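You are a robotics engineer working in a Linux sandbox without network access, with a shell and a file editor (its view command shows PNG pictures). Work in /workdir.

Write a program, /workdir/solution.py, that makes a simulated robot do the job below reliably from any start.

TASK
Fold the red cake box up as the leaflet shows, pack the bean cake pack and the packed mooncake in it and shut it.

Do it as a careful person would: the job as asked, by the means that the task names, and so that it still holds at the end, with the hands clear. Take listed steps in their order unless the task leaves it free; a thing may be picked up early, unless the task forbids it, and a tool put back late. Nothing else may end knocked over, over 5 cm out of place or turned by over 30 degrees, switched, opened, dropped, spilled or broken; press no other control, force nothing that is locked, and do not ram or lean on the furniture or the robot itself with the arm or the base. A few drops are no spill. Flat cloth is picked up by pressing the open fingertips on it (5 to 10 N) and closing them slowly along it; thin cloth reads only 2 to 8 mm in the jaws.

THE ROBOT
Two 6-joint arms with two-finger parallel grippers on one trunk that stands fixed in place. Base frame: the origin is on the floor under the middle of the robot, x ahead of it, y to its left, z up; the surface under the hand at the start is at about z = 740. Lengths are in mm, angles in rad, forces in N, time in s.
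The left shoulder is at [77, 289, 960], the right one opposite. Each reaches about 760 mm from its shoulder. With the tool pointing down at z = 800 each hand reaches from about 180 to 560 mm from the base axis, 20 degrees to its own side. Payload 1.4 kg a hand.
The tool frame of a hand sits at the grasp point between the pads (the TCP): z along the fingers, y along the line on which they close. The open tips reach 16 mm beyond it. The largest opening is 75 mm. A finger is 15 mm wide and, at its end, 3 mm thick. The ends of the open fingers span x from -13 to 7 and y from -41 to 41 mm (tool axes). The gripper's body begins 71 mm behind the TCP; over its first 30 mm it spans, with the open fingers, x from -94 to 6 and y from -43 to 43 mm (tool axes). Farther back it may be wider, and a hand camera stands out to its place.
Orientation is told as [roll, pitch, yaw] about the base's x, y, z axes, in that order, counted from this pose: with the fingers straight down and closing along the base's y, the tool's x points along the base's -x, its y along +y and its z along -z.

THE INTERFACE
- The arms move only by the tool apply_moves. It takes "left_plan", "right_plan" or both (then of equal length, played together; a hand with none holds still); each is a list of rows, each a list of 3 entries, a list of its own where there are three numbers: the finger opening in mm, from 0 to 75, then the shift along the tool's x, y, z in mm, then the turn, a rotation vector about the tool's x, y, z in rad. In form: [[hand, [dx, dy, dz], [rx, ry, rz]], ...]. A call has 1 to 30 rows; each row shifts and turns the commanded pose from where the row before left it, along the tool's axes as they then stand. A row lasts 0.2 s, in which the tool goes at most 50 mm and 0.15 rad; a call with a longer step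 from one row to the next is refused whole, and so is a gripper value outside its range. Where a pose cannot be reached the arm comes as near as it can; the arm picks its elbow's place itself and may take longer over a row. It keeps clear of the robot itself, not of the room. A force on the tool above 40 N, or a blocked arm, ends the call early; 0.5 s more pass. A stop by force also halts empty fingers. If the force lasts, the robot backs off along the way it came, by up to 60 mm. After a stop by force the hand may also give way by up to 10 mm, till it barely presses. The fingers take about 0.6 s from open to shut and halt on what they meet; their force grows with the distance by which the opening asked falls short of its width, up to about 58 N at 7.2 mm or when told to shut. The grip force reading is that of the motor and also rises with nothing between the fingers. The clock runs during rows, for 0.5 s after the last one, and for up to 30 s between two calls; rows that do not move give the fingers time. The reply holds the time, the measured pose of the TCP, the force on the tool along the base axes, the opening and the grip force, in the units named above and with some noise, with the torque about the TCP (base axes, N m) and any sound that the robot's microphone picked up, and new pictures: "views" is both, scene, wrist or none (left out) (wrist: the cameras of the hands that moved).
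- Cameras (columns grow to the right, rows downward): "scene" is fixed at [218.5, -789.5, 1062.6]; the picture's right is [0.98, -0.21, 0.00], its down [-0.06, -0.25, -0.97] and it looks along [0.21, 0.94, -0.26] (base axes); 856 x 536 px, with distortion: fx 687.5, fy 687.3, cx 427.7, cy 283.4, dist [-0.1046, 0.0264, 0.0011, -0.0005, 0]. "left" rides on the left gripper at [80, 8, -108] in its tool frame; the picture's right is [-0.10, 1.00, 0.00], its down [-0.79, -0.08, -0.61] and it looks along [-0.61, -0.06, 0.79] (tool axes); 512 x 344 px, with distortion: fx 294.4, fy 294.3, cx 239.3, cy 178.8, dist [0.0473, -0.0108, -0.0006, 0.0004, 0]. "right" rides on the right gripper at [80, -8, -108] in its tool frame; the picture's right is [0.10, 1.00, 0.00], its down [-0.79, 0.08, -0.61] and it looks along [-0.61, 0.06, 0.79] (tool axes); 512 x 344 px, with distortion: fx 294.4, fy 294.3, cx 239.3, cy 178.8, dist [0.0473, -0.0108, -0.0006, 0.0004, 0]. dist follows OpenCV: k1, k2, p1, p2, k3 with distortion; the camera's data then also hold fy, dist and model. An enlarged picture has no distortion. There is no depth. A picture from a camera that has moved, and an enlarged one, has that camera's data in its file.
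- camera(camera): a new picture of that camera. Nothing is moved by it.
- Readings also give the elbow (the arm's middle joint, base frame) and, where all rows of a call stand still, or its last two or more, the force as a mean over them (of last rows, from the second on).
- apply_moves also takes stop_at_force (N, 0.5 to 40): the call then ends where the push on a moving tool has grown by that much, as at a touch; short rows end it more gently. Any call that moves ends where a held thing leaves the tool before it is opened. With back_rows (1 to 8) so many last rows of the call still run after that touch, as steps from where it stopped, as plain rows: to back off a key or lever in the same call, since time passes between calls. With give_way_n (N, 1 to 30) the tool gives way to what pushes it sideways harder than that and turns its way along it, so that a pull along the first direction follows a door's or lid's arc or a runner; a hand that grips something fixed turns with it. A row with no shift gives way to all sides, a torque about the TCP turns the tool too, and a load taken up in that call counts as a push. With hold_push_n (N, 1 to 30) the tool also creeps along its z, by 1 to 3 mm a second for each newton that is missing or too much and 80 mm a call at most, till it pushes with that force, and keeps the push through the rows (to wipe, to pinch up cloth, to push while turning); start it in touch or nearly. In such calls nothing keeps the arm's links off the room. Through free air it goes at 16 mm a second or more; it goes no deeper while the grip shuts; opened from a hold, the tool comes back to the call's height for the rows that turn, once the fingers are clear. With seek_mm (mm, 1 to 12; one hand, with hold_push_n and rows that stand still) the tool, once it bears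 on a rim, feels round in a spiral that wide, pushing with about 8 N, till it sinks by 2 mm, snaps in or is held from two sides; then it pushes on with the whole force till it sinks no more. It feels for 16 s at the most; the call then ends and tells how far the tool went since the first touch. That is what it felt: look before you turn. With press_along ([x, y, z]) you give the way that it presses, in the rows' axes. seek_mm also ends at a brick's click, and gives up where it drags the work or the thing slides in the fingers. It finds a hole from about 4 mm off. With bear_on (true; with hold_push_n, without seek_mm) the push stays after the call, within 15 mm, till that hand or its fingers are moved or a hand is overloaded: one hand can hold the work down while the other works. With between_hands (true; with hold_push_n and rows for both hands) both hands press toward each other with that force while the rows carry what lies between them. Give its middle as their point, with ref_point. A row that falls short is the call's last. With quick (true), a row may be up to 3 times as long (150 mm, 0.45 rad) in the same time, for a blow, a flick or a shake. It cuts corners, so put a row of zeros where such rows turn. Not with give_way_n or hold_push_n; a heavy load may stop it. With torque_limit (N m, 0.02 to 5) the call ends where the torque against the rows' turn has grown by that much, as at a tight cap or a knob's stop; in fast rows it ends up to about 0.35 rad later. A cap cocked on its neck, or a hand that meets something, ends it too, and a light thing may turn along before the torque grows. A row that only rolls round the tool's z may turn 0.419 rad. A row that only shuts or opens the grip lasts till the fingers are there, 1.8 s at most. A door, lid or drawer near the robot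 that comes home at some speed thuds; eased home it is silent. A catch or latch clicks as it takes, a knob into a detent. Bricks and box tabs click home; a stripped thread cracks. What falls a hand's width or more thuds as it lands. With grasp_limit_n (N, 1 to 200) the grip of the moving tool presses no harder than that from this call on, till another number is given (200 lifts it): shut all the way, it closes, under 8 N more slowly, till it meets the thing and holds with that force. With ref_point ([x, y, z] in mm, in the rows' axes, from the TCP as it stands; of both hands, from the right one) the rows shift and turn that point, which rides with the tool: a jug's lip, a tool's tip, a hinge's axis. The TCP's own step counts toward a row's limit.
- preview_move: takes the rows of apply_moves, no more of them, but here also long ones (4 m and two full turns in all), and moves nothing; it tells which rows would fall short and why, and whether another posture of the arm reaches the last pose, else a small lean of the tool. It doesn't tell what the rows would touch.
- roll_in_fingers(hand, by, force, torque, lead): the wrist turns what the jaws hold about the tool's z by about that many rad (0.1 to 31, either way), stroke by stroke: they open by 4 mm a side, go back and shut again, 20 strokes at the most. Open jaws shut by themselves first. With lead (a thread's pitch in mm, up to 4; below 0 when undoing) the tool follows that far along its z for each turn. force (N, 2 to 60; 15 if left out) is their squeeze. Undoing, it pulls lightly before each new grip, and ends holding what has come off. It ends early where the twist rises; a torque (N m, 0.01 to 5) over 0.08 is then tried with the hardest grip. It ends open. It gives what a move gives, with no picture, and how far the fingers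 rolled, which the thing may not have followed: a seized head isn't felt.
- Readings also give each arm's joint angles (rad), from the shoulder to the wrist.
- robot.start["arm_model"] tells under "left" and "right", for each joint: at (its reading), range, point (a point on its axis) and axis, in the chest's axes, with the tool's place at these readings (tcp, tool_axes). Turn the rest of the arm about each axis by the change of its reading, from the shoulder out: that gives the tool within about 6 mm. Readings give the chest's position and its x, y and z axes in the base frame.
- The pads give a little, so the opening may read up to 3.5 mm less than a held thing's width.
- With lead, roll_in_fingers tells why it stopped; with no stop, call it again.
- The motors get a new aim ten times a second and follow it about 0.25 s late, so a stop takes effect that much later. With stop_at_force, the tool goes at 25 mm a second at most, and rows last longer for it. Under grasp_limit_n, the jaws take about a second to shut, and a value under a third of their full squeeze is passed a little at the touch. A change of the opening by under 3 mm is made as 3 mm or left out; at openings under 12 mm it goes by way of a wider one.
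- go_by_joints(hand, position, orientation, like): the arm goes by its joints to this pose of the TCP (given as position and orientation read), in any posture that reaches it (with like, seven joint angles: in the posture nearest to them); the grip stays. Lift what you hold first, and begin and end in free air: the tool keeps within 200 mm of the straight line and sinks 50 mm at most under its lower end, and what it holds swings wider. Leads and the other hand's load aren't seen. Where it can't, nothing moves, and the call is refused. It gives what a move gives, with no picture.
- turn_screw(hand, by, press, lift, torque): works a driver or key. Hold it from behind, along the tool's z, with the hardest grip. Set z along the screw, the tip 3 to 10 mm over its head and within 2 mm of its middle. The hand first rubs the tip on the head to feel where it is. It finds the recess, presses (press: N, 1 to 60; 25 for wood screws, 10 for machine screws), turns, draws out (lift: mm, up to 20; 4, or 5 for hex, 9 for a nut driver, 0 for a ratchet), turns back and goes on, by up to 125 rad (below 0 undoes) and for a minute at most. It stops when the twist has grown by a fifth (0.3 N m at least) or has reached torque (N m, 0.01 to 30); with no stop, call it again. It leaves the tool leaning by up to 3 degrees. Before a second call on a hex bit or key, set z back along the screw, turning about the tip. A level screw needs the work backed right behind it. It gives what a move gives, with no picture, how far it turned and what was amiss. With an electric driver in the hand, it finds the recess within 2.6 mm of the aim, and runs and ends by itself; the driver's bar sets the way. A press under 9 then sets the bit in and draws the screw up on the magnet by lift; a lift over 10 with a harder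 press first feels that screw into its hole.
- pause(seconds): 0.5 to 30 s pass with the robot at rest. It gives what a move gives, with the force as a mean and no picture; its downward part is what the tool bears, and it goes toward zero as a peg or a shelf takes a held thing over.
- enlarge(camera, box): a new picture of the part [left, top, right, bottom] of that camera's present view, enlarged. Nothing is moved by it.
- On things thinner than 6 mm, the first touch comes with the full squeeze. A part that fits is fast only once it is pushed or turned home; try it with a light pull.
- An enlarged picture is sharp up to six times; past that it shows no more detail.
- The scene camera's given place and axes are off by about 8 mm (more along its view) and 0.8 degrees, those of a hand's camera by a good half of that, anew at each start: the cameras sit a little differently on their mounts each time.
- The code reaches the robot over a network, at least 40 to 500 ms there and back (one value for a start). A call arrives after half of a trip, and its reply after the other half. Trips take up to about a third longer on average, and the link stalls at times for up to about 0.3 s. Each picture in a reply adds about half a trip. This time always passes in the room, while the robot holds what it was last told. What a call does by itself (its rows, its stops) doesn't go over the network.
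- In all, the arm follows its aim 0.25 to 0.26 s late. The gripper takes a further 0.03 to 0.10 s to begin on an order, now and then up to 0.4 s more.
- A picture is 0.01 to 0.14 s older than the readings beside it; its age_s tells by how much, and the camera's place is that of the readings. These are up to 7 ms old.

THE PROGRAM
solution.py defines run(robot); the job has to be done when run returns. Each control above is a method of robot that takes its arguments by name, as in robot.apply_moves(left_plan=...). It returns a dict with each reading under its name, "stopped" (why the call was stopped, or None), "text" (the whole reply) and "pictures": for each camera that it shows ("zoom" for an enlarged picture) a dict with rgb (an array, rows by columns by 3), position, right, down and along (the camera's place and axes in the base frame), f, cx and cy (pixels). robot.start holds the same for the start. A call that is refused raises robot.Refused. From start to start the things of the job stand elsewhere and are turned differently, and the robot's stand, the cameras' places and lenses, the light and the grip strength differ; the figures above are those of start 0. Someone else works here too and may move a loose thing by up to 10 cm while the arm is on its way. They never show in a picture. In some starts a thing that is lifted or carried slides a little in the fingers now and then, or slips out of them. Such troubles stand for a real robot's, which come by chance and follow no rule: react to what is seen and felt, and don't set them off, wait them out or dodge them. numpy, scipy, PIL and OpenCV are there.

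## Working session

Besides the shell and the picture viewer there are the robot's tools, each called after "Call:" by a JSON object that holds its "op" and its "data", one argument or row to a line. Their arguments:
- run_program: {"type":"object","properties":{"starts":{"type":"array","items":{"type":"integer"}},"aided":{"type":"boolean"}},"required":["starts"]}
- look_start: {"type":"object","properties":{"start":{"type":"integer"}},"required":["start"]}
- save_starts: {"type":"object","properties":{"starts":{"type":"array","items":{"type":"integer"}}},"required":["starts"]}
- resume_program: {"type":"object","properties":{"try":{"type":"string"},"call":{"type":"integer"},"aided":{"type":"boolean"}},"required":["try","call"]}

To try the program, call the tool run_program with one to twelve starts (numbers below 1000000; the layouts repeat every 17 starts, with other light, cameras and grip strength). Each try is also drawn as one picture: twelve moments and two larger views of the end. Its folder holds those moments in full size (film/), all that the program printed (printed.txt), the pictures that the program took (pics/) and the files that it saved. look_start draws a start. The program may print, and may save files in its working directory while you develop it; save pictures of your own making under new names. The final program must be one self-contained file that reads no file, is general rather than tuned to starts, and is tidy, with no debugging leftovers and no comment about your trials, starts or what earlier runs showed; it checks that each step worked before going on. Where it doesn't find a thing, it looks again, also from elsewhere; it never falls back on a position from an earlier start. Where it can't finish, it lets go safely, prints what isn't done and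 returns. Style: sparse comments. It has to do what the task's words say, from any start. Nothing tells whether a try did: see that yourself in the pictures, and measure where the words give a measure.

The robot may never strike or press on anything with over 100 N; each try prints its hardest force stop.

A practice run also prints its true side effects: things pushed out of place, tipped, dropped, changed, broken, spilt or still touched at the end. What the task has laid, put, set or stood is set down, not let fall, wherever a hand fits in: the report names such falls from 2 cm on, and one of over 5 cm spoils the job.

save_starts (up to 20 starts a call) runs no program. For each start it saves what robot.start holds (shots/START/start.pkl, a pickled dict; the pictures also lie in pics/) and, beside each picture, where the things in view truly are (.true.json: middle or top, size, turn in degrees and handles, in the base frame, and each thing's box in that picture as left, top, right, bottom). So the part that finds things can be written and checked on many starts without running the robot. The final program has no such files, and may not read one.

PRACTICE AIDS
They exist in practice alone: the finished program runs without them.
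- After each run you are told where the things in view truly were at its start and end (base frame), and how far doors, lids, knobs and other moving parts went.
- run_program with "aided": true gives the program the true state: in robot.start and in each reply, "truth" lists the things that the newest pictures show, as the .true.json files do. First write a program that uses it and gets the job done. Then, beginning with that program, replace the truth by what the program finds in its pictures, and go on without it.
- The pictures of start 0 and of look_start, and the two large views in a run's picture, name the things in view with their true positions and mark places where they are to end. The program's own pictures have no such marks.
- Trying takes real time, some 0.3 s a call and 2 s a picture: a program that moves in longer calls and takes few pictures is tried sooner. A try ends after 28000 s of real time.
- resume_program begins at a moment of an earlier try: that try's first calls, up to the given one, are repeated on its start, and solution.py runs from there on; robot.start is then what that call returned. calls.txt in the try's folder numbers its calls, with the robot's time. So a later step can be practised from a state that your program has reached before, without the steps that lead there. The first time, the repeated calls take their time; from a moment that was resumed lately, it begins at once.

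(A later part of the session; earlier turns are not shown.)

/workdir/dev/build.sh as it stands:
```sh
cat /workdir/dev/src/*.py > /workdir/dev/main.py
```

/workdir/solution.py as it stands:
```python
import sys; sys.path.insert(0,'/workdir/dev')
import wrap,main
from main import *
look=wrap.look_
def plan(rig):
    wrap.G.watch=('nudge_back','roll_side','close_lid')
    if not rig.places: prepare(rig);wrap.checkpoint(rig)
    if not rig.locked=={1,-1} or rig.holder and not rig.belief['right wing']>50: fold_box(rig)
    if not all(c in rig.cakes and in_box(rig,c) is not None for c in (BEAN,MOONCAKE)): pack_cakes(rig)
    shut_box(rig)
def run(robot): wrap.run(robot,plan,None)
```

```bash
cd /workdir; cat dev/src/d_fold.py
```

```text
# ---------------------------------------------------------------- getting ready

def survey(rig):
    """Finds the flat blank, and learns from it how the cameras sit."""
    belief, shots = rig.belief, []
    belief.moved([330, 0, 0], 0)
    for view in ((0, 15, 0, (60, 150, 0), 420), (-40, 10, 0, (20, 130, 0), 420), (20, 10, 10, (60, 300, 0), 420)):
        rig.go({s: [viewing(s, *view), Way()] for s in HAND})
        shots += rig.shoot()
    for s in HAND:
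        belief.see_fingertips([shot for shot in shots if shot.s == s])
    if not belief.find_blank(shots):
        raise Trouble('the flat box is not to be found')
    return shots


def calibrate(rig):
    """Looks at the blank from postures like those of the work, to learn each arm's errors."""
    for s in HAND:
        for view in ((-90, -20, 0, (0, -10, 0), 300), (-90, 0, 30, (60, 40, 0), 300), (-90, 10, -15, (0, 40, 0), 300),
                     (-45, 0, 0, (60, 20, 0), 240), (0, 15, 0, (50, 60, 0), 380), (30, 5, 0, (90, 80, 0), 260),
                     (30, 0, -40, (80, 20, 0), 330), (35, -12, -45, (170, 0, 45), 330), (0, -10, -15, (140, 80, 0), 260)):
            with suppress(Stopped):
                rig.go({s: [shift(viewing(s, *view), max(330 - rig.belief.place[0], 0)), Way()]})
            rig.glance(s)
        rig.go({s: resting(s)})


def offset_to(rig, place):
    return xy_yaw(inv(rig.box) @ flat(*place))


def stands_at(rig, place, mm=15, degrees=5):
    return (np.abs(offset_to(rig, place)) < [mm, mm, degrees]).all()


def clear_of_trunk(rig):
    return np.clip(270 - rig.belief.place[0], 0, 40)


def shove(rig, place, press=8):
    """Both hands press on the flat side flaps and draw the blank along; it follows only in part."""
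    offset = offset_to(rig, place)
    offset /= max(1, np.linalg.norm(offset[:2]) / 80, abs(offset[2]) / 14)
    grips = {s: leaning(s, clear_of_trunk(rig), 125, 3, 25, -80 - s * rig.belief.place[2]) for s in HAND}
    G, ways = flat(*offset * [1.3, 1.3, 1.7], 0), {}
    for s, M in grips.items():
        way = (G @ M - M)[:3, 3]
        force = 0.55 * press * way / max(np.linalg.norm(way), 10) - press * UP
        ways[s] = [M, Way(force=-press * UP), Way(force=force), Way(shift(M, *way), force), Way(force=-press * UP), Way(),
                   shift(M, *way + 70 * UP)]
    rig.go({s: [Way(shift(M, z=70), opening=0), shift(M, z=20)] for s, M in grips.items()})
    rig.go(ways, step=12)
    rig.belief.moved(xy_yaw(rig.box @ flat(*offset, 0)), 5 + 0.2 * np.linalg.norm(offset[:2]) + abs(offset[2]))
    rig.belief.doubt(3, 'back')
    look(rig)


def drag_blank(rig, place, mm=12, degrees=5):
    ensure(rig, 'moving the blank', lambda: stands_at(rig, place, mm, degrees), lambda _: shove(rig, place), 8)


# ---------------------------------------------------------------- front and back wall

def press_on(rig, s, M, force=12, others={}):
    rig.go({s: [shift(M, z=5), Way(force=-5 * UP)], **others}, step=12)
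    rig.go({s: Way(shift(M, z=rig.tip(s)[2, 3]), -force * UP)})


def lift_edge(rig, s, u, edge, length, top, lift, pitch, press):
    """Sets a pad against a flat flap's cut edge and swings the flap up by friction."""
    out = np.array([0, s, 0.0])

    def at(v, z):
        return rolled(s, [u, s * v, z], 8, pitch) @ frame(origin=-37.5 * out)

    def pad():
        return apply(rig.tip(s), 37.5 * out)[1:] * [s, 1]

    def arc(angle, clear=0):
        c, sn = cos_sin(angle)
        force = min(angle / 19, 1) * lift * (c * UP - sn * out) - 6 * (c * out + sn * UP)
        return Way(at(v - length + (length + clear) * c, z + (length + clear) * sn), force * (clear == 0))

    rig.go({s: [Way(at(edge + 10, 50), opening=75), at(edge + 9, 14), Way()]})
    rig.glance(s)
    rig.go({s: [at(edge + 8, 3), Way(at(edge + 8, 0), -3 * UP)]}, step=6)
    z = pad()[1]
    rig.work(s, [Way(at(edge - 3, z), -3 * UP - 3 * out), Way(force=-3 * UP - 7 * out)], press, step=4)
    v, z = pad()
    if v < edge - 18:
        raise Stopped('the finger has slid over the edge')
    rig.work(s, [arc(a) for a in np.linspace(0, top, int(top / 6) + 2)], press, step=8)
    rig.work(s, [arc(top, 5), arc(top, 18), at(v + 12, z + length + 20)], press, step=10)


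def bend_wing(rig, attempt):
    """A bend in the lid's left wing lets a finger get under the lid."""
    hold = leaning(RIGHT, 175, 45, 0, 30, -55)
    rig.go({LEFT: pose(198, 110, 70, 0, -8), RIGHT: Way(shift(hold, z=50), opening=0)})
    press_on(rig, RIGHT, hold)
    lift_edge(rig, LEFT, 198, 133, 56, 55 + 4 * attempt, 2, -8, 12)
    rig.go({RIGHT: [shift(hold, z=8), shift(hold, z=50)]})
    rig.belief.expect({'left wing': (18, 10)})
    rig.belief.loosen(5, 0.3)
    look(rig, 'left wing')


def bend_back(rig, attempt):
    hold, top = leaning(RIGHT, clear_of_trunk(rig), 35, 0, 32), 60 + 3 * attempt

    def wedge(v, z, force=0):
        return Way(pose(198, v, z, 18, 0, -58), np.array([0, -force, 0]), 0)

    def arc(angle, force=0, v=55):
        c, s = cos_sin(angle)
        yaw, roll = np.interp(angle, [30, 70], [18, 0]), np.interp(angle, [40, 80], [-58, -45])
        return Way(pose(61.5 + 135 * c, v, 135 * s, yaw, 0, roll), force * np.array([-s, 0, c]))

    rig.go({RIGHT: [Way(), Way(shift(hold, z=50), opening=0)], LEFT: [pose(130, 200, 130, 10, -5, -30), wedge(160, 40), wedge(150, 15)]})
    rig.glance(LEFT)
    press_on(rig, RIGHT, hold, others={LEFT: [wedge(140, 6), wedge(135, 5)]})
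    rig.work(LEFT, [wedge(100, 5, 1), wedge(80, 8, 2), wedge(55, 14, 3)], counter=1.3, step=8)
    rig.go({LEFT: [arc(a, 1.2) for a in np.linspace(10, top, 6)]}, step=12)
    rig.go({LEFT: [arc(a) for a in np.linspace(top - 15, 15, 3)] + [arc(15, v=160), pose(130, 200, 130, 10, -5, -30)]})
    rig.go({RIGHT: [shift(hold, z=8), shift(hold, z=60)]})
    rig.belief.expect({'back': (28, 12), 'left wing': (25, 8), 'lid': (0, 2)})
    rig.belief.loosen(8, 0.5)
    look(rig, 'back')


def bend_front(rig, attempt):
    """With the front wall held on the table, lifting the rest by the lid breaks in its crease."""
    hold, back, top = leaning(RIGHT, -98, 35, 0, 32), rig.belief['back'], 60 + 4 * attempt

    def arc(tilt, angle, force=0, v=58):
        (c, s), (c2, s2) = cos_sin(tilt), cos_sin(tilt + angle)
        yaw, roll = np.interp(tilt + angle, [45, 90], [28, 0]), np.interp(tilt + angle, [50, 90], [-60, -45])
        return Way(pose(-61.5 + 123 * c + 90 * c2, v, max(123 * s + 90 * s2, 6), yaw, 0, roll), force * np.array([-s2, 0, c2]), 0)

    rig.go({RIGHT: [Way(), Way(shift(hold, z=50), opening=0)], LEFT: [pose(110, 200, 120, 10, 0, -35), arc(0, back - 16, v=170)]})
    press_on(rig, RIGHT, hold, others={LEFT: [arc(0, back - 16, v=100), arc(0, back - 16)]})
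    rig.go({LEFT: [arc(0, back - 4)] + [arc(t, back + min(t, 22) - 4, 1) for t in np.linspace(10, top, 6)]}, step=15)
    rig.go({LEFT: [arc(t, back - 4) for t in np.linspace(top - 10, 20, 4)]}, step=20)
    rig.go({RIGHT: [shift(hold, z=z) for z in (5, 15, 30, 70)],
            LEFT: [arc(12, back - 4), arc(5, back - 6), arc(0, back - 16), arc(0, back - 16, v=170)]}, step=15)
    rig.go({LEFT: pose(90, 200, 130, 10, 0, -35)})
    rig.belief.expect({'front': (24, 10), 'back': (back - 4, 7)})
    rig.belief.loosen(10, 1)
    look(rig, 'front', 'back')


def overfold(rig, arc, angle, top, press):
    """Pushes ever harder till the wall has gone to `top`: it springs back by nearly half."""
    for force in (6, 9, 12, 14, 16, 18):
        if angle() > top - 2:
            break
        rig.work(LEFT, [arc(min(angle() + 6, top + 2), force)], press, 0, step=4)


def raise_front(rig, attempt):
    hold, start = leaning(RIGHT, 18, 55, 0, 33), min(rig.belief['front'], 80)

    def arc(angle, force=0):
        c, s = cos_sin(angle)
        low, r = lookup(angle, [70, 100], [(20, 68), (0, 52)])
        M = pose(-61.5 - r * c - 5 * s, 45, max(r * s - low, 6) + 1.5 - 4 * min(c, 0), -90, -25)
        return Way(M, force * (angle > start + 5) * np.array([s, 0, c]), 0)

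    def angle():
        u, _, z = rig.tip(LEFT)[:3, 3]
        return 180 - np.degrees(np.arctan2(z - 1.5, u + 61.5) - 4.5 / np.hypot(z, u + 61.5))

    first = arc(start).pose
    rig.go({LEFT: Way(shift(first, -12, 0, 70), opening=0), RIGHT: Way(shift(hold, z=70), opening=0)})
    press_on(rig, RIGHT, hold, 13)
    rig.go({LEFT: [shift(first, -12), shift(first, -10)]}, step=12)
    rig.work(LEFT, [arc(a, 2.5) for a in np.arange(start, 91, 10)], 13, step=8)
    rig.work(LEFT, [arc(a, 3.5) for a in range(100, 141, 10)], step=8)
    overfold(rig, arc, angle, 157 + 4 * attempt, 10)
    rig.work(LEFT, [arc(a) for a in range(140, 79, -15)] + [pose(-95, 45, 100, -90, -25)], step=12)
    rig.go({RIGHT: [shift(hold, z=6), shift(hold, z=100)]})
    rig.belief.expect({'front': (85, 12), 'left front ear': (-25, 14), 'right front ear': (-25, 14)})
    rig.belief.doubt(5, 'back')
    rig.belief.loosen(10, 0.5)
    look(rig, 'front')


def raise_back(rig, attempt):
    hold, start = pose(-15, -125, 0, 0, 0, 38), min(rig.belief['back'], 78)

    def arc(angle, force=0, r=162, inward=0, v=60):
        c, s = cos_sin(angle)
        t = np.interp(r, [50, 162], [1, 0])
        yaw, roll = np.interp(angle, [20, 75], [35, 0]) - 25 * t, np.interp(angle, [50, 90], [-58, -45]) + 12 * t
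        M = pose(61.5 + r * c + 4 * t * s, v - 10 * t, max(r * s, 6) + t * (1.5 - 4 * c), yaw, 0, roll)
        return Way(M, force * np.array([-s, 0, c]) - inward * np.array([c, 0, s]), 0)

    def angle():
        u, _, z = rig.tip(LEFT)[:3, 3]
        return np.degrees(np.arctan2(z - 1.5, u - 61.5) + 4 / np.hypot(z, u - 61.5))

    rig.go({RIGHT: [Way(shift(hold, z=110), opening=0), shift(hold, z=30)], LEFT: [pose(100, 200, 130, 20, 0, -40), arc(start - 12, v=170)]})
    press_on(rig, RIGHT, hold, 9)
    rig.go({LEFT: [arc(start - 12, v=100), arc(start - 12)]})
    rig.work(LEFT, [arc(a, 1.1) for a in np.linspace(start, 130, 11)], 9, step=15)
    rig.work(LEFT, [arc(132 if r > 90 else 135, 200 / r, r, 120 / r) for r in (140, 120, 100, 80, 65, 50)], 9, step=9)
    overfold(rig, lambda a, force: arc(a, force, 50), angle, 157 + 4 * attempt, 9)
    rig.go({LEFT: [arc(a, r=r) for a, r in np.linspace((angle(), 50), (80, 150), 8)] + [arc(70, v=170)]}, step=20)
    rig.go({RIGHT: [shift(hold, z=6), shift(hold, z=110)], LEFT: [Way(), pose(40, 200, 160, 0, -5, -30)]})
    rig.belief.expect({'back': (85, 12), 'left back ear': (-25, 14), 'right back ear': (-25, 14), 'lid': (0, 5), 'left wing': (25, 8)})
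    rig.belief.loosen(10, 0.5)
    look(rig, 'back')


# ---------------------------------------------------------------- ears and side walls

def let_go(rig):
    s = rig.holder
    if s:
        M = rig.planned(s)
        rig.go({s: shift(M, v=-3 * s)})
        rig.grip(s, 30)
        rig.go({s: [shift(M, 0, 5 * s, 42), shift(M, 0, 28 * s, 75), shift(M, 0, 85 * s, 110), resting(s)]})
        rig.holder = None
        rig.belief.loosen(8, 0.3)
        look(rig)


def hold_box(rig, s):
    """Pinches the front wall and bears down on it."""
    M = leaning(s, -61.5, 40, 38, 35)
    for _ in range(3):
        if rig.holder == s:
            return
        let_go(rig)
        rig.go({s: [Way(shift(M, 0, 30 * s, 85), opening=50), shift(M, 0, 8 * s, 40), M, Way()]}, step=15)
        rig.grip(s, 0)
        rig.go({s: Way(shift(M, z=-1), -8 * UP)})
        rig.holder = s
        rig.belief.expect({'front': (90, 4)})
        rig.belief.loosen(5, 0.5)
        look(rig) if 0.5 < rig.gap(s) < 7 else let_go(rig)
    if rig.holder != s:
        raise Trouble('holding the box')


def carry_box(rig, s, place):
    def attempt(_):
        hold_box(rig, s)
        G, M = flat(*offset_to(rig, place), 0), shift(rig.planned(s), z=1)
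        rig.go({s: [M] + [between(np.eye(4), G, t) @ M for t in fractions(3)] + [Way(force=-8 * UP)],
                -s: [Way()] + [between(np.eye(4), G, t) @ rig.planned(-s) for t in fractions(3)]}, step=15)
        rig.belief.moved(place, 8)
        look(rig)

    ensure(rig, 'moving the box', lambda: stands_at(rig, place, 12, 7), attempt)


def fold_ear(rig, s, wall):
    name, end = f'{HAND[s]} {wall} ear', 1 if wall == 'back' else -1
    upright, start = rig.belief[wall] - 3, min(rig.belief[name], 60)
    turns = ([(30, 0, -58), (45, 15, -45), (45, 15, -45), (60, 15, -45)] if wall == 'back' else
             [(-115, -30, 30), (-115, -30, 30), (-105, -45, 5), (-105, -45, 0)])

    def arc(angle, clear=5, force=0, r=45, up=0):
        F = fold({wall: upright, name: angle})[name]
        u, v, z = apply(F, [end * 79.5, s * (85 + r), -clear])
        return Way(sided(s, u, s * v, z + up, *lookup(angle, [20, 50, 120, 150], turns)), force * F[:3, 2], 0)

    via = sided(s, 20, 200, 130, 20, 0, -45) if wall == 'back' else sided(s, -50, 200, 110, -80, -15)
    outside = 90 if wall == 'back' else 68
    rig.go({s: [via, arc(start, 10, r=outside + 10, up=70), arc(start, 16, r=outside), arc(start, 16)]})
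    rig.go({s: [arc(a, force=1.2) for a in np.linspace(start, 90, 9)] + [arc(a, force=1.5) for a in range(105, 160, 15)]
            + [arc(160, force=2.5)]}, step=10)
    rig.go({s: Way(shift(rig.planned(s), 8 * end, -2 * s), np.array([3.5 * end, -0.5 * s, 0]))}, step=6)
    rig.go({s: [arc(a) for a in range(130, 69, -15)] + [arc(70, 25), arc(70, 50, up=60), via]}, step=15)
    rig.belief.expect({name: (70, 35), wall: (rig.belief[wall], 4)})
    rig.belief.loosen(4, 0.5)
    look(rig, name)


def nudge_back(rig, s, way, angle):
    """The back wall's crease has some slack, within which a light push on the wing sets it."""
    start, lid, via = rig.belief['back'], rig.belief['lid'], sided(s, 40, 200, 160, 20, 0, -45)

    def at(back, v=112):
        u, _, z = spot({'back': back, 'lid': lid}, 'lid', 196, 0, -6 * way)
        return sided(s, u, v, z, 20, 0, -50)

    rig.go({s: [Way(via, opening=0), at(start - 11 * way, 175), at(start - 11 * way)]})
    rig.go({s: [at(angle), Way()]}, step=6)
    rig.go({s: [at(angle - 10 * way), at(angle - 10 * way, 175), via]}, step=12)
    rig.belief.expect({'back': (87, 5), 'lid': (lid, 2)})
    look(rig, 'back')


def tilt_front(rig, angle):
    G = fold({'front': angle})['front'] @ inv(fold({'front': rig.belief['front']})['front'])
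    rig.go({rig.holder: [Way(G @ rig.planned(rig.holder), -8 * UP), Way(force=-8 * UP)]})
    rig.belief.expect({'front': (angle, 3)})
    rig.belief.loosen(2, 0.3)
    look(rig, 'front')


def flatten_wing(rig):
    def at(wing, lid, clear=5):
        return pose(*spot({'back': 88, 'lid': lid, 'left wing': wing}, 'left wing', 198, 122, clear), 20, 0, -50)

    wing, lid, via = rig.belief['left wing'], rig.belief['lid'], pose(0, 190, 150, 20, 0, -45)
    rig.go({LEFT: [Way(via, opening=0), shift(at(wing, lid), -20, 50), at(wing, lid, 15)]})
    rig.go({LEFT: [Way(at(wing, lid), np.array([0.5, 0, 0])), Way(at(0, -14), np.array([2, 0, 0])),
                   Way(at(-25, -20), np.array([2, -0.5, 0]))]}, step=8)
    rig.go({LEFT: [at(0, -8), at(10, -4, 20), shift(at(10, -4, 20), 0, 50), via]}, step=15)
    rig.belief.expect({'left wing': (5, 10), 'lid': (-6, 6)})
    look(rig, 'left wing')


def bend_side(rig, s, attempt):
    rig.go({s: sided(s, -35, 200, 100, 0, -6)})
    lift_edge(rig, s, -35, 227.5, 68, 65, 2.8, -6, 8)
    rig.belief.expect({HAND[s] + ' inner': (18, 10), HAND[s] + ' top': (0, 3), HAND[s] + ' outer': (0, 2)})
    rig.belief.loosen(4, 0.5)
    look(rig, HAND[s] + ' inner')


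SIDE, SIDE_U, SIDE_PITCH = ('outer', 'top', 'inner'), -22, -18


def on_side(s, angles, r, roll, opening=0, push=0, pull=0):
    """The inner finger's tip on the side's inner wall, r from its crease."""
    names = [f'{HAND[s]} {part}' for part in SIDE]
    F = fold(dict(zip(names, angles)))[names[2]]
    M = rolled(s, apply(F, [SIDE_U, s * (163.1 + r), -2 if opening else -3]), roll, SIDE_PITCH)
    return Way(M @ frame(origin=[0, s * (opening / 2 + min(opening, 1.5)), 0]), push * F[:3, 2] + pull * s * F[:3, 1], opening)


def swing_side_up(rig, s):
    rig.go({s: [Way(sided(s, SIDE_U, 260, 60, 0, 0, -30), opening=0), sided(s, SIDE_U, 245, 15, 0, 0, -50)]})
    ways = [on_side(s, *way) for way in (((0, 12, 30), 28, 52, 0, 1), ((15, 15, 38), 25, 50, 0, 2), ((30, 16, 36), 22, 47, 10, 2),
                                         ((45, 14, 33), 19, 42, 35, 2), ((60, 13, 33), 19, 38, 52, 2), ((75, 14, 33), 19, 35, 52, 2))]
    rig.work(s, [sided(s, SIDE_U, 205, 7, 0, 0, -50)] + ways, 8, 0.8, step=10, smooth=True)


def bend_outer(rig, s):
    """A first swing of the side takes the ears along, which may tip the back wall."""
    swing_side_up(rig, s)
    rig.work(s, on_side(s, (90, 14, 33), 19, 32, 52, 2), 8, 0.8, step=6)
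    away = on_side(s, (35, 0, 10), 19, 40, 52).pose
    rig.work(s, [on_side(s, (60, 5, 20), 19, 38, 52), away, shift(away, 0, 55 * s, 30)], 8, step=15)
    rig.belief.expect({HAND[s] + ' outer': (42, 10), HAND[s] + ' top': (0, 3), HAND[s] + ' inner': (20, 8), 'back': (84, 6)})
    rig.belief.doubt(4, HAND[s] + ' front ear', HAND[s] + ' back ear')
    look(rig, HAND[s] + ' outer', 'back')


def roll_side(rig, s):
    """Pushing close to the crease, with a pull, makes the narrow top strip bend before the inner wall does."""
    swing_side_up(rig, s)
    for step, ways in ((6, [((90, 17, 38), 19, 32, 52, 3, 1), ((90, 42, 48), 19, 28, 52, 8, 1.5)]),
                       (4, [((90, 70, 50), 19, 22, 52, 8, 5)]), (4, [((90, 100, 50), 20, 14, 48, 7, 7)])):
        rig.work(s, [on_side(s, *way) for way in ways], 8, 0.8, step=step, smooth=True)


def bend_top(rig, s):
    """Pushes a side that has sprung back upright, feels its way up onto the top strip and bears down on that."""
    def at(v, z, push=0, press=0, lean=30):
        return Way(leaning(s, -8, v, z, lean), np.array([0, -s * push, -press]), 0)

    rig.go({s: [at(200, 100), at(155, 42)]})
    rig.work(s, [at(125, 44, 1), at(93, 58, 2.5)], 8, 0.8, step=6)
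    corner = s * rig.tip(s)[1, 3] - 10
    for z in range(70, 92, 3):
        rig.work(s, at(corner, z, 2.5), 8, 0.8, step=6)
        if s * rig.tip(s)[1, 3] < corner + 3:
            break
    z = rig.tip(s)[2, 3]
    rig.work(s, [at(corner, z - 2, 2.5, 8), at(corner - 1, z - 3, 2.5, 10, 0), at(corner - 2, z - 7, 3, 27, 0)], 8, 0.8, step=6)
    rig.work(s, [at(corner, z, 3), at(130, 65), at(160, 70), at(200, 110)], 8, step=15)


def catch_side(rig, s):
    """Gets a side that has sprung back between the jaws; the outer finger raises it."""
    def at(v, z, roll, opening, push=0):
        M = rolled(s, [SIDE_U, s * v, z], roll, SIDE_PITCH) @ frame(origin=[0, -s * opening / 2, 0])
        return Way(M, np.array([0, -s * push, 0]), opening)

    bend_top(rig, s)
    rig.go({s: [at(200, 100, 40, 75), at(155, 42, 48, 75)]})
    rig.work(s, [at(125, 42, 48, 75, 1), at(92, 52, 40, 70, 2.5), at(92, 47, 20, 55, 2.5)], 8, 0.8, step=8, smooth=True)


def lock_side(rig, s):
    """Rolls the side's inner wall over the ears, squeezes it home and presses the tabs into their slots."""
    names, u, pitch = [f'{HAND[s]} {part}' for part in SIDE], SIDE_U, SIDE_PITCH
    rig.heard = ''
    (roll_side if rig.belief[names[1]] + rig.belief[names[2]] < 75 else catch_side)(rig, s)
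    for step, ways in ((5, [((90, 95, 55), 36, 4, 46, 3, 4), ((90, 88, 60), 50, -8, 46, 3, 1)]),
                       (3, [((90, 80, 75), 50, -8, 34, 3, -2), ((90, 75, 90), 50, -8, 26, 2, -3), ((90, 72, 105), 50, -7, 15, 1, -3)])):
        rig.work(s, [on_side(s, *way) for way in ways], 8, 0.8, step=step, smooth=True)
    M = sided(s, u, 85, 24, 0, pitch)
    rig.go({s: [Way(M, opening=0)] + [Way()] * 3})
    v = rig.tip(s)[1, 3]
    rig.grip(s, 0, grasp_limit_n=9)
    rig.go({s: [Way(M, -10 * UP), Way(shift(M, z=-14), -18 * UP)]}, step=4)
    rig.go({s: shift(M, z=-10)})
    clicked, M = 'click' in rig.heard, pose(u + 12, v - 3 * s, 74, 0, pitch)
    rig.grip(s, 24 if clicked else 70, grasp_limit_n=200)
    rig.go({s: [shift(M, -8, 2 * s, -20), shift(M, z=16)]})
    if clicked:
        rig.grip(s, 0)
        rig.go({s: [M, Way(M, -4 * UP)]}, step=5)
        if rig.tip(s)[2, 3] > 62:
            rig.go({s: Way(M, -23 * UP)})
        rig.go({s: [M, shift(M, 0, 10 * s, 40)]})
        rig.locked.add(s)
        rig.belief.fix({**dict(zip(names, (90, 92, 87))), HAND[s] + ' front ear': 90, HAND[s] + ' back ear': 90})
        rig.belief.expect({'front': (90, 1.5), 'back': (90, 1.5)})
        if -s in rig.locked:
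            rig.belief.fix({'front': 90, 'back': 89.5})
    else:
        rig.belief.expect({**dict(zip(names, ((50, 12), (37, 8), (65, 20)))), 'back': (rig.belief['back'], 4)})
    rig.belief.expect({'lid': (rig.belief['lid'], 3)})
    rig.belief.loosen(6, 0.5)
    look(rig)


def build_side(rig, s, place, attempt):
    """The side's top strip only passes between front and back wall while neither leans in, nor far out."""
    belief, side, aims = rig.belief, HAND[s], {1: 85, -1: 92}

    def hold():
        carry_box(rig, -s, place)
        hold_box(rig, -s)

    def held(action, *args):
        hold()
        action(rig, *args)

    def clear_wing(most):
        ensure(rig, 'flattening the wing', lambda: s == RIGHT or belief['left wing'] < most, lambda _: held(flatten_wing))

    def upright(*walls):
        return all(85 < belief[wall] < 90.2 for wall in walls)

    def set_walls(_):
        hold()
        if not upright('back'):
            way = 1 if belief['back'] < 88 else -1
            nudge_back(rig, s, way, aims[way])
            aims[way] += np.clip(88 - belief['back'], -4, 5)
        if not upright('front'):
            tilt_front(rig, 87.5)

    clear_wing(14)
    for wall in ('back', 'front'):
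        ear = f'{side} {wall} ear'
        ensure(rig, f'folding the {ear}', lambda: belief[ear] > 74, lambda _: held(fold_ear, s, wall))
    ensure(rig, f'bending the {side} side', lambda: sum(belief[f'{side} {part}'] for part in SIDE) > 13, lambda n: held(bend_side, s, n))
    clear_wing(7)
    if not rig.locked:
        ensure(rig, f'raising the {side} side', lambda: belief[side + ' outer'] > 25, lambda _: held(bend_outer, s))
        with suppress(Trouble):
            ensure(rig, 'setting the walls upright', lambda: rig.holder and upright('front', 'back'), set_walls, 6)
    elif attempt:
        held(tilt_front, 87)
    hold_box(rig, -s)
    lock_side(rig, s)


def fold_box(rig):
    belief, (near, far, middle, last) = rig.belief, rig.places
    for what, crease, least, step, place in (
            ('bending the wing', 'left wing', 12, bend_wing, near), ('bending the back wall', 'back', 18, bend_back, near),
            ('bending the front wall', 'front', 16, bend_front, far), ('raising the front wall', 'front', 83, raise_front, far),
            ('raising the back wall', 'back', 83, raise_back, far)):
        def attempt(number):
            drag_blank(rig, place, 14, 7)
            step(rig, number)

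        ensure(rig, what, lambda: belief[crease] > least, attempt, 5)
    for s in (RIGHT, LEFT):
        ensure(rig, f'locking the {HAND[s]} side', lambda: s in rig.locked, lambda n: build_side(rig, s, middle, n))
    carry_box(rig, RIGHT, last)
    let_go(rig)
```

```bash
cd /workdir; cat dev/src/e_items.py; cat dev/wrap.py; cat dev/mk.py
```

```text
# ---------------------------------------------------------------- the cakes

def prism(outline, height):
    return np.array([(x, y, z) for x, y in outline for z in (0, height)])


def patches(mask):
    opened = cv2.morphologyEx(np.uint8(mask), cv2.MORPH_OPEN, np.ones((3, 3)))
    return cv2.morphologyEx(opened, cv2.MORPH_CLOSE, np.ones((7, 7))) > 0


class Cake:
    """`width` is where the jaws take it, `period` the turn after which it looks the same."""

    def __init__(self, name, width, period, brown, *solids):
        self.name, self.width, self.period, self.brown, self.solids = name, width, period, brown, solids

    def outline(self, shot, camera, place):
        mask = np.zeros(shot.rgb.shape[:2], np.uint8)
        for solid in self.solids:
            pixels = shot.project(camera, apply(flat(*place), solid))
            cv2.fillConvexPoly(mask, cv2.convexHull(np.int32(16 * np.clip(pixels, -999, 999))), 1, shift=4)
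        return mask

    def sightings(self, shot, camera, last):
        """Scores and places at which the cake's outline fits a patch of its colour. Glare and the fingers count as unknown."""
        r, g, b = np.moveaxis(shot.rgb, 2, 0)
        red, brown = is_red(shot.rgb), r - g > 0.42 * (r - b)
        warm = patches((r - b > 0.04 * (r + b) + 4) & (g - b > 0.025 * (r + g + 12)) & ~red)
        own = patches(warm & (brown == self.brown))
        vote = np.float32(np.select([own, warm, red | (b - r > 0.08 * (r + b) + 4)], [1, 0.7, -1], 0))

        def cover(place):
            mask = self.outline(shot, camera, place)
            return cv2.mean(vote, mask)[0] * cv2.countNonZero(mask)

        seeds = [] if last is None else [last[:2]]
        for stats, centre in list(zip(*cv2.connectedComponentsWithStats(np.uint8(own))[2:]))[1:]:
            ray = camera[:3, :3] @ [*(centre - shot.centre) / shot.focal, 1]
            seed = (camera[:3, 3] + ray * (TABLE + 10 - camera[2, 3]) / min(ray[2], -0.01))[:2]
            area = self.outline(shot, camera, [*seed, 0]).sum()
            if ray[2] < -0.3 and (seed < [700, 300]).all() and area > 300 and 0.4 < stats[cv2.CC_STAT_AREA] / area < 2.6:
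                seeds.append(seed)
        for seed in seeds:
            place = max((climb(cover, np.r_[seed, yaw]) for yaw in range(0, self.period, 45)), key=cover)
            mask = self.outline(shot, camera, place)
            ring = cv2.dilate(mask, np.ones((13, 13))) > cv2.dilate(mask, np.ones((5, 5)))
            whole, within = shot.inside(shot.project(camera, apply(flat(*place), self.solids[0])), -18).all(), warm & (mask > 0)
            if whole and within.sum() > 100 and ((r - b) / (r + b + 12))[within].mean() > 0.1 and (brown[within].mean() > 0.33) == self.brown:
                yield vote[mask > 0].mean() - own[ring].mean(), place


def climb(score, place):
    best = score(place)
    for size in (8, 4, 2, 1, 0.5):
        for _ in range(12):
            value, trial = max(((score(p), p) for p in place + size * np.vstack([np.eye(3), -np.eye(3)]) * [1, 1, 2]), key=lambda t: t[0])
            if value <= best:
                break
            best, place = value, trial
    return place


BEAN = Cake('bean cake pack', 48, 180, False, prism(rectangle(-37.5, 37.5, -24, 24), 20))
MOONCAKE = Cake('packed mooncake', 55, 90, True, prism(rectangle(-26.5, 26.5, -26.5, 26.5), 2),
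                prism(22 * np.transpose(cos_sin(np.arange(0, 360, 30))), 18))
LEAN, GENTLE = 25, 6


def see_cake(rig, cake, shots):
    """Glare may hide a part of the cake, so a weaker match will do where it was last seen."""
    last = rig.cakes.get(cake)
    found = [(score + 0.33 * (last is not None and np.linalg.norm(place[:2] - last[:2]) < 25), place)
             for shot in shots for score, place in cake.sightings(shot, rig.belief.camera(shot)[0], last)]
    score, place = max(found, key=lambda seen: seen[0], default=(0, None))
    if score > 0.7:
        rig.cakes[cake] = place
    return score > 0.7


def in_box(rig, cake):
    """The cake's place in the box's frame, or None if it lies outside."""
    place = offset_to(rig, rig.cakes[cake])
    return place if rig.locked and (np.abs(place[:2]) < [60, 80]).all() else None


def look_down(rig, x, y):
    """Beside the standing lid, the hand keeps to the front."""
    near_lid = [v > -200 for v in (rig.planned(RIGHT)[1, 3], y - rig.belief.place[1])]
    x = np.clip(x, 330, rig.belief.place[0] - 20 if rig.locked and near_lid[1] else 480)
    M = inv(rig.box) @ flat(x, y, 0) @ viewing(RIGHT, 0, 10, 0, (0, 0, 0), 320)
    via = [pose(-100, -200, M[2, 3], 0, 5)] if rig.locked and near_lid[0] != near_lid[1] else []
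    rig.go({RIGHT: via + [Way(M, opening=75), Way()], LEFT: inv(rig.box) @ flat(330, 300, 0) @ pose(0, 0, 220, -30)})
    return rig.shoot([RIGHT])


def locate(rig, cake):
    last, box = [rig.cakes[cake][:2]] if cake in rig.cakes else [], rig.belief.place[:2]
    for x, y in last + [box - [0, 0 if rig.locked else 200], (330, -100), (480, -150), (480, -330), (330, -330), (400, -230)]:
        with suppress(Stopped):
            if see_cake(rig, cake, look_down(rig, x, y)):
                return
    raise Trouble(f'the {cake.name} is not to be found')


def grasp(rig, place, lean, z=0):
    return inv(rig.box) @ flat(*place) @ pose(5, 0, z, 0, -lean)


def choose_grasp(rig, cake, leans):
    x, y, yaw = rig.cakes[cake]
    yaws = sorted(np.arange(-110 + (yaw + 110) % cake.period, 130, cake.period), key=lambda yaw: abs(yaw - 10))
    for lean in leans:
        for yaw in yaws:
            M = grasp(rig, (x, y, yaw), lean)
            if rig.reaches(RIGHT, shift(M, z=60), M, shift(M, -8)):
                return M, lean
    return None, None


def release(rig, opening):
    rig.grip(RIGHT, opening)
    rig.grip(RIGHT, opening, 1, grasp_limit_n=200)


def holds(rig, cake):
    return abs(rig.gap(RIGHT) - cake.width) < 5


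def take(rig, cake, leans, attempt):
    """Looks again on the way down, since the cake may be moved. Gives the hand's lean and height."""
    def astray():
        seen = see_cake(rig, cake, rig.shoot([RIGHT]))
        u, v, yaw = xy_yaw(inv(flat(*aimed)) @ flat(*rig.cakes[cake]))
        if not seen and not attempt:
            raise Stopped(f'the {cake.name} is out of sight')
        return abs(u) > 14 or abs(v) > 5 or abs((yaw + cake.period / 2) % cake.period - cake.period / 2) > 8

    for _ in range(5):
        aimed, (M, lean) = rig.cakes[cake], choose_grasp(rig, cake, leans)
        if M is None:
            raise Stopped(f'the {cake.name} is out of reach')
        rig.go({RIGHT: [Way(shift(M, z=np.clip(rig.planned(RIGHT)[2, 3], 38, 80)), opening=75), shift(M, z=38), Way()]})
        if astray():
            continue
        rig.go({RIGHT: [shift(M, z=12), Way()]}, step=8)
        if not astray():
            break
        rig.go({RIGHT: shift(M, z=38)})
    else:
        raise Stopped(f'the {cake.name} does not lie between the fingers')
    rig.go({RIGHT: Way(M, -3 * UP)}, step=6)
    z = rig.tip(RIGHT)[2, 3] + 5
    rig.go({RIGHT: [shift(M, z=z + 1), Way()]})
    for _ in range(5):
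        gap = rig.gap(RIGHT)
        rig.grip(RIGHT, 0, grasp_limit_n=GENTLE)
        if gap - rig.gap(RIGHT) < 0.5:
            break
    if not holds(rig, cake):
        raise Stopped(f'the fingers have missed the {cake.name}')
    return lean, z


def carry_cake(rig, cake, ways, M):
    """Sets the cake down at M, or back where it was if the way is barred."""
    home = rig.planned(RIGHT)
    try:
        rig.go({RIGHT: [shift(home, z=32)] + ways + [shift(M, z=14)]}, carrying=True, step=20)
        rig.go({RIGHT: [M, Way(shift(M, z=-3), -1.5 * UP)]}, carrying=True, step=6)
    except Stopped:
        if holds(rig, cake):
            here = rig.planned(RIGHT)
            rig.go({RIGHT: [shift(here, z=100 - here[2, 3]), shift(home, z=100), shift(home, z=10), home]}, step=15)
        else:
            rig.cakes[cake] = xy_yaw(rig.box @ rig.tip(RIGHT))
        raise
    M = shift(M, z=rig.tip(RIGHT)[2, 3] + 1 - M[2, 3])
    rig.go({RIGHT: M})
    release(rig, cake.width + 9)
    M = M @ frame(origin=[0, 0, -40])
    rig.go({RIGHT: [M, shift(M, -15, 0, 70)]}, step=15)


def bare_table(rig, points):
    """For points on the table's plane: 1 where the first pictures showed its blue, -1 where something else, 0 if unseen."""
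    blueness = []
    for shot in rig.table_shots:
        pixels = shot.project(rig.belief.camera(shot)[0], np.dstack([points, np.full(points.shape[:2], TABLE)]))
        rgb = shot.colours(pixels)
        value = (rgb[..., 2] - rgb[..., 0]) / (rgb[..., 2] + rgb[..., 0] + 12)
        blueness.append(np.where(shot.inside(pixels) & ~is_hand(rgb) & ~is_red(rgb), value, np.nan))
    best, worst = np.fmax.reduce(blueness), np.fmin.reduce(blueness)
    blue = (best > 0.5 * np.nanpercentile(best, 75)) & (worst > -0.15)
    return np.where(np.isnan(best), 0, np.where(blue, 1, -1))


def table_edge(rig):
    x = rig.belief.place[0]
    points = np.moveaxis(np.mgrid[150:x + 100:4, -350:350:10], 0, -1)
    rows = bare_table(rig, points).sum(1)
    return points[np.cumsum(np.r_[0, rows[:-1]]).argmin(), 0, 0]


def free_spot(rig, cake, limit):
    """The nearest bit of bare table to the right of the work."""
    spots = np.mgrid[345:501:15, limit - 25:limit - 190:-15].reshape(2, -1).T
    disc = np.array([(x, y) for x in range(-60, 61, 15) for y in range(-60, 61, 15) if np.hypot(x, y) < 65])
    cost = np.linalg.norm(spots - rig.cakes[cake][:2], axis=1) + 3000 * (bare_table(rig, spots[:, None] + disc) < 1).mean(1)
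    for other, place in rig.cakes.items():
        cost += 3000 * (np.linalg.norm(spots - place[:2], axis=1) < 110) * (other is not cake)
    return spots[cost.argmin()]


def draw_out(rig, cake):
    """Feels for the table, then draws a cake that lies too near the trunk outward under a light touch."""
    x, y, _ = rig.cakes[cake]
    if x > 300:
        raise Trouble(f'the {cake.name} is out of reach')
    M = inv(rig.box) @ flat(max(x + 5, 210), y, 0) @ pose(0, 0, 0, 0, 5)
    rig.go({RIGHT: [Way(shift(M, 65, 0, 60), opening=16), shift(M, 65, 0, 20)]})
    rig.go({RIGHT: Way(shift(M, 65), -3 * UP)}, step=6)
    M = shift(M, z=rig.tip(RIGHT)[2, 3] + 20)
    rig.go({RIGHT: [shift(M, 65, 0, 15), shift(M, z=15)]})
    rig.go({RIGHT: [M, Way(M, -2 * UP), Way(shift(M, 70), np.array([1, 0, -2])), shift(M, 70, 0, 50)]}, step=6)
    rig.cakes[cake][0] += 50


def set_aside(rig, cake, limit):
    """Brings the cake to the right of `limit`, and to where it can be taken as packing needs."""
    def attempt(number):
        leans = (LEAN, 12, 35, 0, -10)
        if choose_grasp(rig, cake, leans)[0] is None:
            return draw_out(rig, cake)
        lean, z = take(rig, cake, leans, number)
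        place = [*free_spot(rig, cake, limit), 0]
        M = grasp(rig, place, lean, z)
        carry_cake(rig, cake, [shift(M, z=32)], M)
        rig.cakes[cake] = np.array(place)

    def handy():
        locate(rig, cake)
        return in_box(rig, cake) is not None or rig.cakes[cake][1] < limit and choose_grasp(rig, cake, [LEAN])[0] is not None

    ensure(rig, f'setting the {cake.name} aside', handy, attempt, 5)


def pack(rig, cake, v):
    def attempt(number):
        z = take(rig, cake, [LEAN], number)[1] + 3
        ways = [pose(u, v, z + up, 0, -LEAN) for u, v, up in ((-16, -185, 32), (-16, -170, 95), (-16, v, 95), (-3, v, 55))]
        carry_cake(rig, cake, ways, pose(9, v, z, 0, -LEAN))
        rig.cakes[cake] = xy_yaw(rig.box @ flat(4, v, 0, 0))

    def packed():
        set_aside(rig, cake, rig.belief.place[1] - 170)
        return in_box(rig, cake) is not None

    ensure(rig, f'packing the {cake.name}', packed, attempt, 5)


def make_room(rig, side):
    """Pushes the bean cake pack toward a side wall, but short of where the lid's wing comes down. Gives its inner edge."""
    def span():
        return side * apply(flat(*offset_to(rig, rig.cakes[BEAN]), 0), BEAN.solids[0])[:, 1]

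    def attempt(_):
        u, v, _ = offset_to(rig, rig.cakes[BEAN])
        first, last = (pose(np.clip(u, -15, 9), side * v, 13, 0, -LEAN) for v in (span().min() - 12, 65 - np.ptp(span())))
        rig.go({RIGHT: [Way(shift(first, -25, 0, 95), opening=0), shift(first, -12, 0, 50), first]}, step=15)
        rig.go({RIGHT: [Way(last, np.array([0, side, 0])), Way(), shift(last, 0, -10 * side, 3)]}, step=4)
        rig.go({RIGHT: [shift(last, -12, -10 * side, 50), shift(last, -25, -10 * side, 95)]}, step=15)
        locate(rig, BEAN)

    ensure(rig, 'making room in the box', lambda: span().min() > 7 or span().max() > 65, attempt)
    return span().min()


def pack_cakes(rig):
    pack(rig, BEAN, 18)
    side = LEFT if in_box(rig, BEAN)[1] > -20 else RIGHT
    edge = make_room(rig, side)
    look(rig)
    pack(rig, MOONCAKE, side * np.clip(edge - 38, -30, -20))
    rig.belief.loosen(5, 0.3)
    look(rig)


"""dev wrapper: counts calls, logs estimate vs truth, saves shots and checkpoints"""
import sys,os,pickle,glob,traceback,time,copy
import main
from main import *
np.set_printoptions(precision=1,suppress=True,linewidth=200)
TR={'front wall':'front','back wall':'back','lid':'lid','tuck flap':'tuck'}
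for w in('left','right'): TR.update({w+' front ear':w+' front ear',w+' back ear':w+' back ear',w+' lid wing':w+' wing',w+' outer wall':w+' outer',w+' wall top':w+' top',w+' inner wall':w+' inner'})
def short(n): return n if ' ' not in n else n[0]+(''.join(x[0] for x in n.split()[1:]) if 'ear' in n else n.split()[1][:3])
class G: n=0;truth={};log=None;k=0;rig=None;t=0;mock=False;watch=();views='scene'
def where(n=3): return '>'.join([f.name for f in traceback.extract_stack() if f.filename.endswith('main.py') and f.name not in('<lambda>','ensure','held','go','work','send','fold_box','run','build_side','attempt','shut_box')][-n:])
def log(*a):
    print(G.n,*a,file=G.log,flush=True)
class Proxy:
    def __init__(s,r): s.r=r;s.start=r.start;s.Refused=r.Refused
    def __getattr__(s,k):
        def f(**kw):
            w=k=='apply_moves' and not G.mock and any(x in where(9) for x in G.watch) and 'look' not in where() and 'hold_box' not in where() and 'let_go' not in where()
            if w: kw['views']=G.views
            r=getattr(s.r,k)(**kw);G.n+=1;G.t=r.get('time',G.t)
            if k=='apply_moves':
                G.truth={}
                if r.get('heard') or r['stopped'] or any('out of reach' in x for x in r): log('   !!',where(),r.get('heard'),r['stopped'],[f'{a} {b}' for a,b in r.items() if 'out of reach' in a])
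                odd={a:b for a,b in r.items() if not a.startswith(('left_','right_','chest')) and 'allow a turn' not in a and 'stop' not in a and a not in('time','stopped','text','pictures','truth','heard') and 'out of reach' not in a}
                if odd: log('   ??',where(),odd)
                G.text=r['text']
            G.truth.update({t['name']:t for t in r.get('truth',[])})
            if w: log('   w',where(),*[f'{short(n)}:{a:.0f}' for n,a in true_angles(G.truth).items() if abs(a)>2.5 and (abs(a-90)>3 or n in('lid','tuck','back','front') or 'wing' in n)],*[f"{n[:4]}{np.round(t['centre']).astype(int).tolist()}y{t['yaw']:.0f}t{t['tilt']:.0f}" for n,t in G.truth.items() if n in('red cake box','bean cake pack','packed mooncake')])
            return r
        return f
def true_angles(T): return {TR[n[13:]]:t['now'] for n,t in T.items() if 'now' in t and n[13:] in TR}
def report(b,T):
    t=T.get('red cake box');A=true_angles(T);o=f'{b.place.round()}'
    if t:
        o+=f" d{(b.place-[*t['centre'][:2],(t['yaw']+270)%360-180]).round()}"+(f" tilt{t['tilt']}" if t['tilt'] else '')
    if abs(b.x[TILT])>1.5: o+=f' T{b.x[TILT]:.0f}'
    o=o.replace('.','')
    for n in CREASES:
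        e=b[n];a=A.get(n)
        if abs(e)>2.5 or (a and abs(a)>2.5): o+=f' {short(n)}:{e:.0f}'+(f'~{b.sd(n):.0f}' if b.sd(n)>2 else '')+('?' if a is None else f'({a:.0f})' if abs(a-e)>2.5 else '')
    return o
_see=Belief.see
def see(b,shots,*a,**k):
    pre=b.x.copy(),b.P.astype(np.float64).copy(),dict(b.last_q);t=time.time();ok=_see(b,shots,*a,**k);G.k+=1
    S=[]
    for s in shots: c=copy.copy(s);c.rgb=cv2.imencode('.png',s.rgb.round().clip(0,255).astype(np.uint8))[1];S.append(c)
    pickle.dump(dict(fixed=set(b.fixed),pre=pre,post=b.x,shots=S,a=a,k=k,truth=G.truth,where=where(),ok=ok,n=G.n),open(f'see_{G.n:04d}_{G.k:03d}.pkl','wb'))
    h,d,_=np.sum(b.support(shots,b.x),1)
    log(where(),''.join(HAND[s.s][0] for s in shots),'' if ok else 'NO',f'{h:.0f}/{d:.0f}',report(b,G.truth),f'{time.time()-t:.0f}s');return ok
_see_cake=main.see_cake
def see_cake_(rig,cake,shots):
    ok=_see_cake(rig,cake,shots);t=G.truth.get(cake.name);p=rig.cakes.get(cake)
    if G.mock: return ok
    L=[f'{sc:.2f}' for s in shots for sc,_ in cake.sightings(s,rig.belief.camera(s)[0],p) if sc>.4]
    log(where(),cake.name[:4],L,'NO' if not ok else f'{p.round()} box{offset_to(rig,p).round()}',f"d{(p[:2]-t['centre'][:2]).round()} {(p[2]-t['yaw']+cake.period/2)%cake.period-cake.period/2:.0f}" if t and ok else t and t['centre'],f"tilt{t['tilt']} z{t['centre'][2]}" if t and (t['tilt'] or t['centre'][2]>756) else '')
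    S=[]
    for s in shots: c=copy.copy(s);c.rgb=cv2.imencode('.png',s.rgb.round().clip(0,255).astype(np.uint8))[1];S.append((c,rig.belief.camera(s)[0]))
    pickle.dump(dict(shots=S,cake=cake.name,truth=t),open(f'cake_{G.n:04d}_{cake.name[0]}.pkl','wb'));return ok
_look=main.look
def look_(rig,*c,**k):
    r=_look(rig,*c,**k);checkpoint(rig);return r
def checkpoint(rig):
    if G.mock: return
    d={k:v for k,v in rig.__dict__.items() if k!='robot'};d['reply']={k:v for k,v in rig.reply.items() if k not in('pictures',)}
    d['cakes']={c.name:p for c,p in rig.cakes.items()}
    if d.pop('table_shots'):
        if not os.path.exists('table.pkl'): pickle.dump(rig.table_shots,open('table.pkl','wb'))
        d['table']=os.path.basename(os.getcwd())
    pickle.dump(d,open(f'ck_{G.n:04d}.pkl','wb'))
_go=Rig.go
def go(rig,ways,*a,**k):
    try: _go(rig,ways,*a,**k)
    finally:
        if not G.mock: print(G.n,where(),*[f'{HAND[s][0]}{rig.tip(s)[:3,3].round()} w{rig.planned(s)[:3,3].round()} F{-rig.box[:3,:3].T@rig.reply[HAND[s]+"_force"]} o{rig.gap(s)}' for s in ways],file=G.moves,flush=True)
def load(robot,ck):
    run,n=ck;f=glob.glob(f'/workdir/runs/{run}*/ck_{n:04d}.pkl')[0]
    rig=Rig.__new__(Rig);rig.__dict__.update(pickle.load(open(f,'rb')));rig.robot=robot;G.n=n
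    if not hasattr(rig.belief,'fixed'): rig.belief.fixed=set()
    rig.cakes={c:rig.__dict__.get('cakes',{})[c.name] for c in (BEAN,MOONCAKE) if c.name in rig.__dict__.get('cakes',{})}
    rig.table_shots=[];rig.__dict__.setdefault('adrift',{1,-1})
    if hasattr(rig,'table'): rig.table_shots=pickle.load(open(f'/workdir/runs/{rig.table}/table.pkl','rb'))
    d=max(np.abs(np.subtract(rig.reply[h+'_position'],robot.start[h+'_position'])).max() for h in HAND.values() if h+'_position' in robot.start) if 'left_position' in robot.start and not G.mock else 0
    if d>3: print('replay differs',d)
    return rig
def run(robot,plan,ck=None):
    G.log=open('log.txt','w');G.moves=open('moves.txt','w');G.n=G.k=0;t=time.time()
    if not G.mock: Belief.see=see
    main.wrap_tell=(lambda *a:0) if G.mock else tell;main.look=look_;main.see_cake=see_cake_;Rig.go=go;robot=Proxy(robot)
    rig=G.rig=load(robot,ck) if ck else Rig(robot)
    if not G.mock: pickle.dump(rig.belief,open('belief0.pkl','wb'))
    try: plan(rig)
    except Trouble as e: print('TROUBLE',e,[f.name for f in traceback.extract_tb(e.__traceback__)][2:])
    print('calls',G.n,'t',G.t,'real',round(time.time()-t))
def tell(rig,t,*cams):
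    for c in cams or ('scene',): rig.robot.camera(camera=c)
    T=G.truth['red cake box'];A=true_angles(G.truth)
    log(t,T['centre'],T['yaw'],T['tilt'],*[f'{short(n)}:{a:.0f}' for n,a in A.items() if n in('lid','tuck') or 'wing' in n],*[f'{HAND[s][0]}{rig.tip(s)[:3,3].round()} w{rig.planned(s)[:3,3].round()} F{-rig.box[:3,:3].T@rig.reply[HAND[s]+"_force"]} o{rig.gap(s)}' for s in HAND if np.abs(rig.tip(s)[1,3])<150])
"""python3 dev/mk.py [RUN CALL] ['plan body'] : writes a dev solution.py"""
import sys,os
os.system('sh /workdir/dev/build.sh');a=sys.argv[1:]
ck=(a[0],int(a[1])) if a and a[0][:3].isdigit() else None
body=a[-1] if a and not a[-1].isdigit() else open('/workdir/dev/plan.txt').read()
open('/workdir/solution.py','w').write("import sys; sys.path.insert(0,'/workdir/dev')\nimport wrap,main\nfrom main import *\nlook=wrap.look_\ndef plan(rig):\n"+''.join('    '+l+'\n' for l in body.strip('\n').split('\n'))+f"def run(robot): wrap.run(robot,plan,{ck})\n")
```

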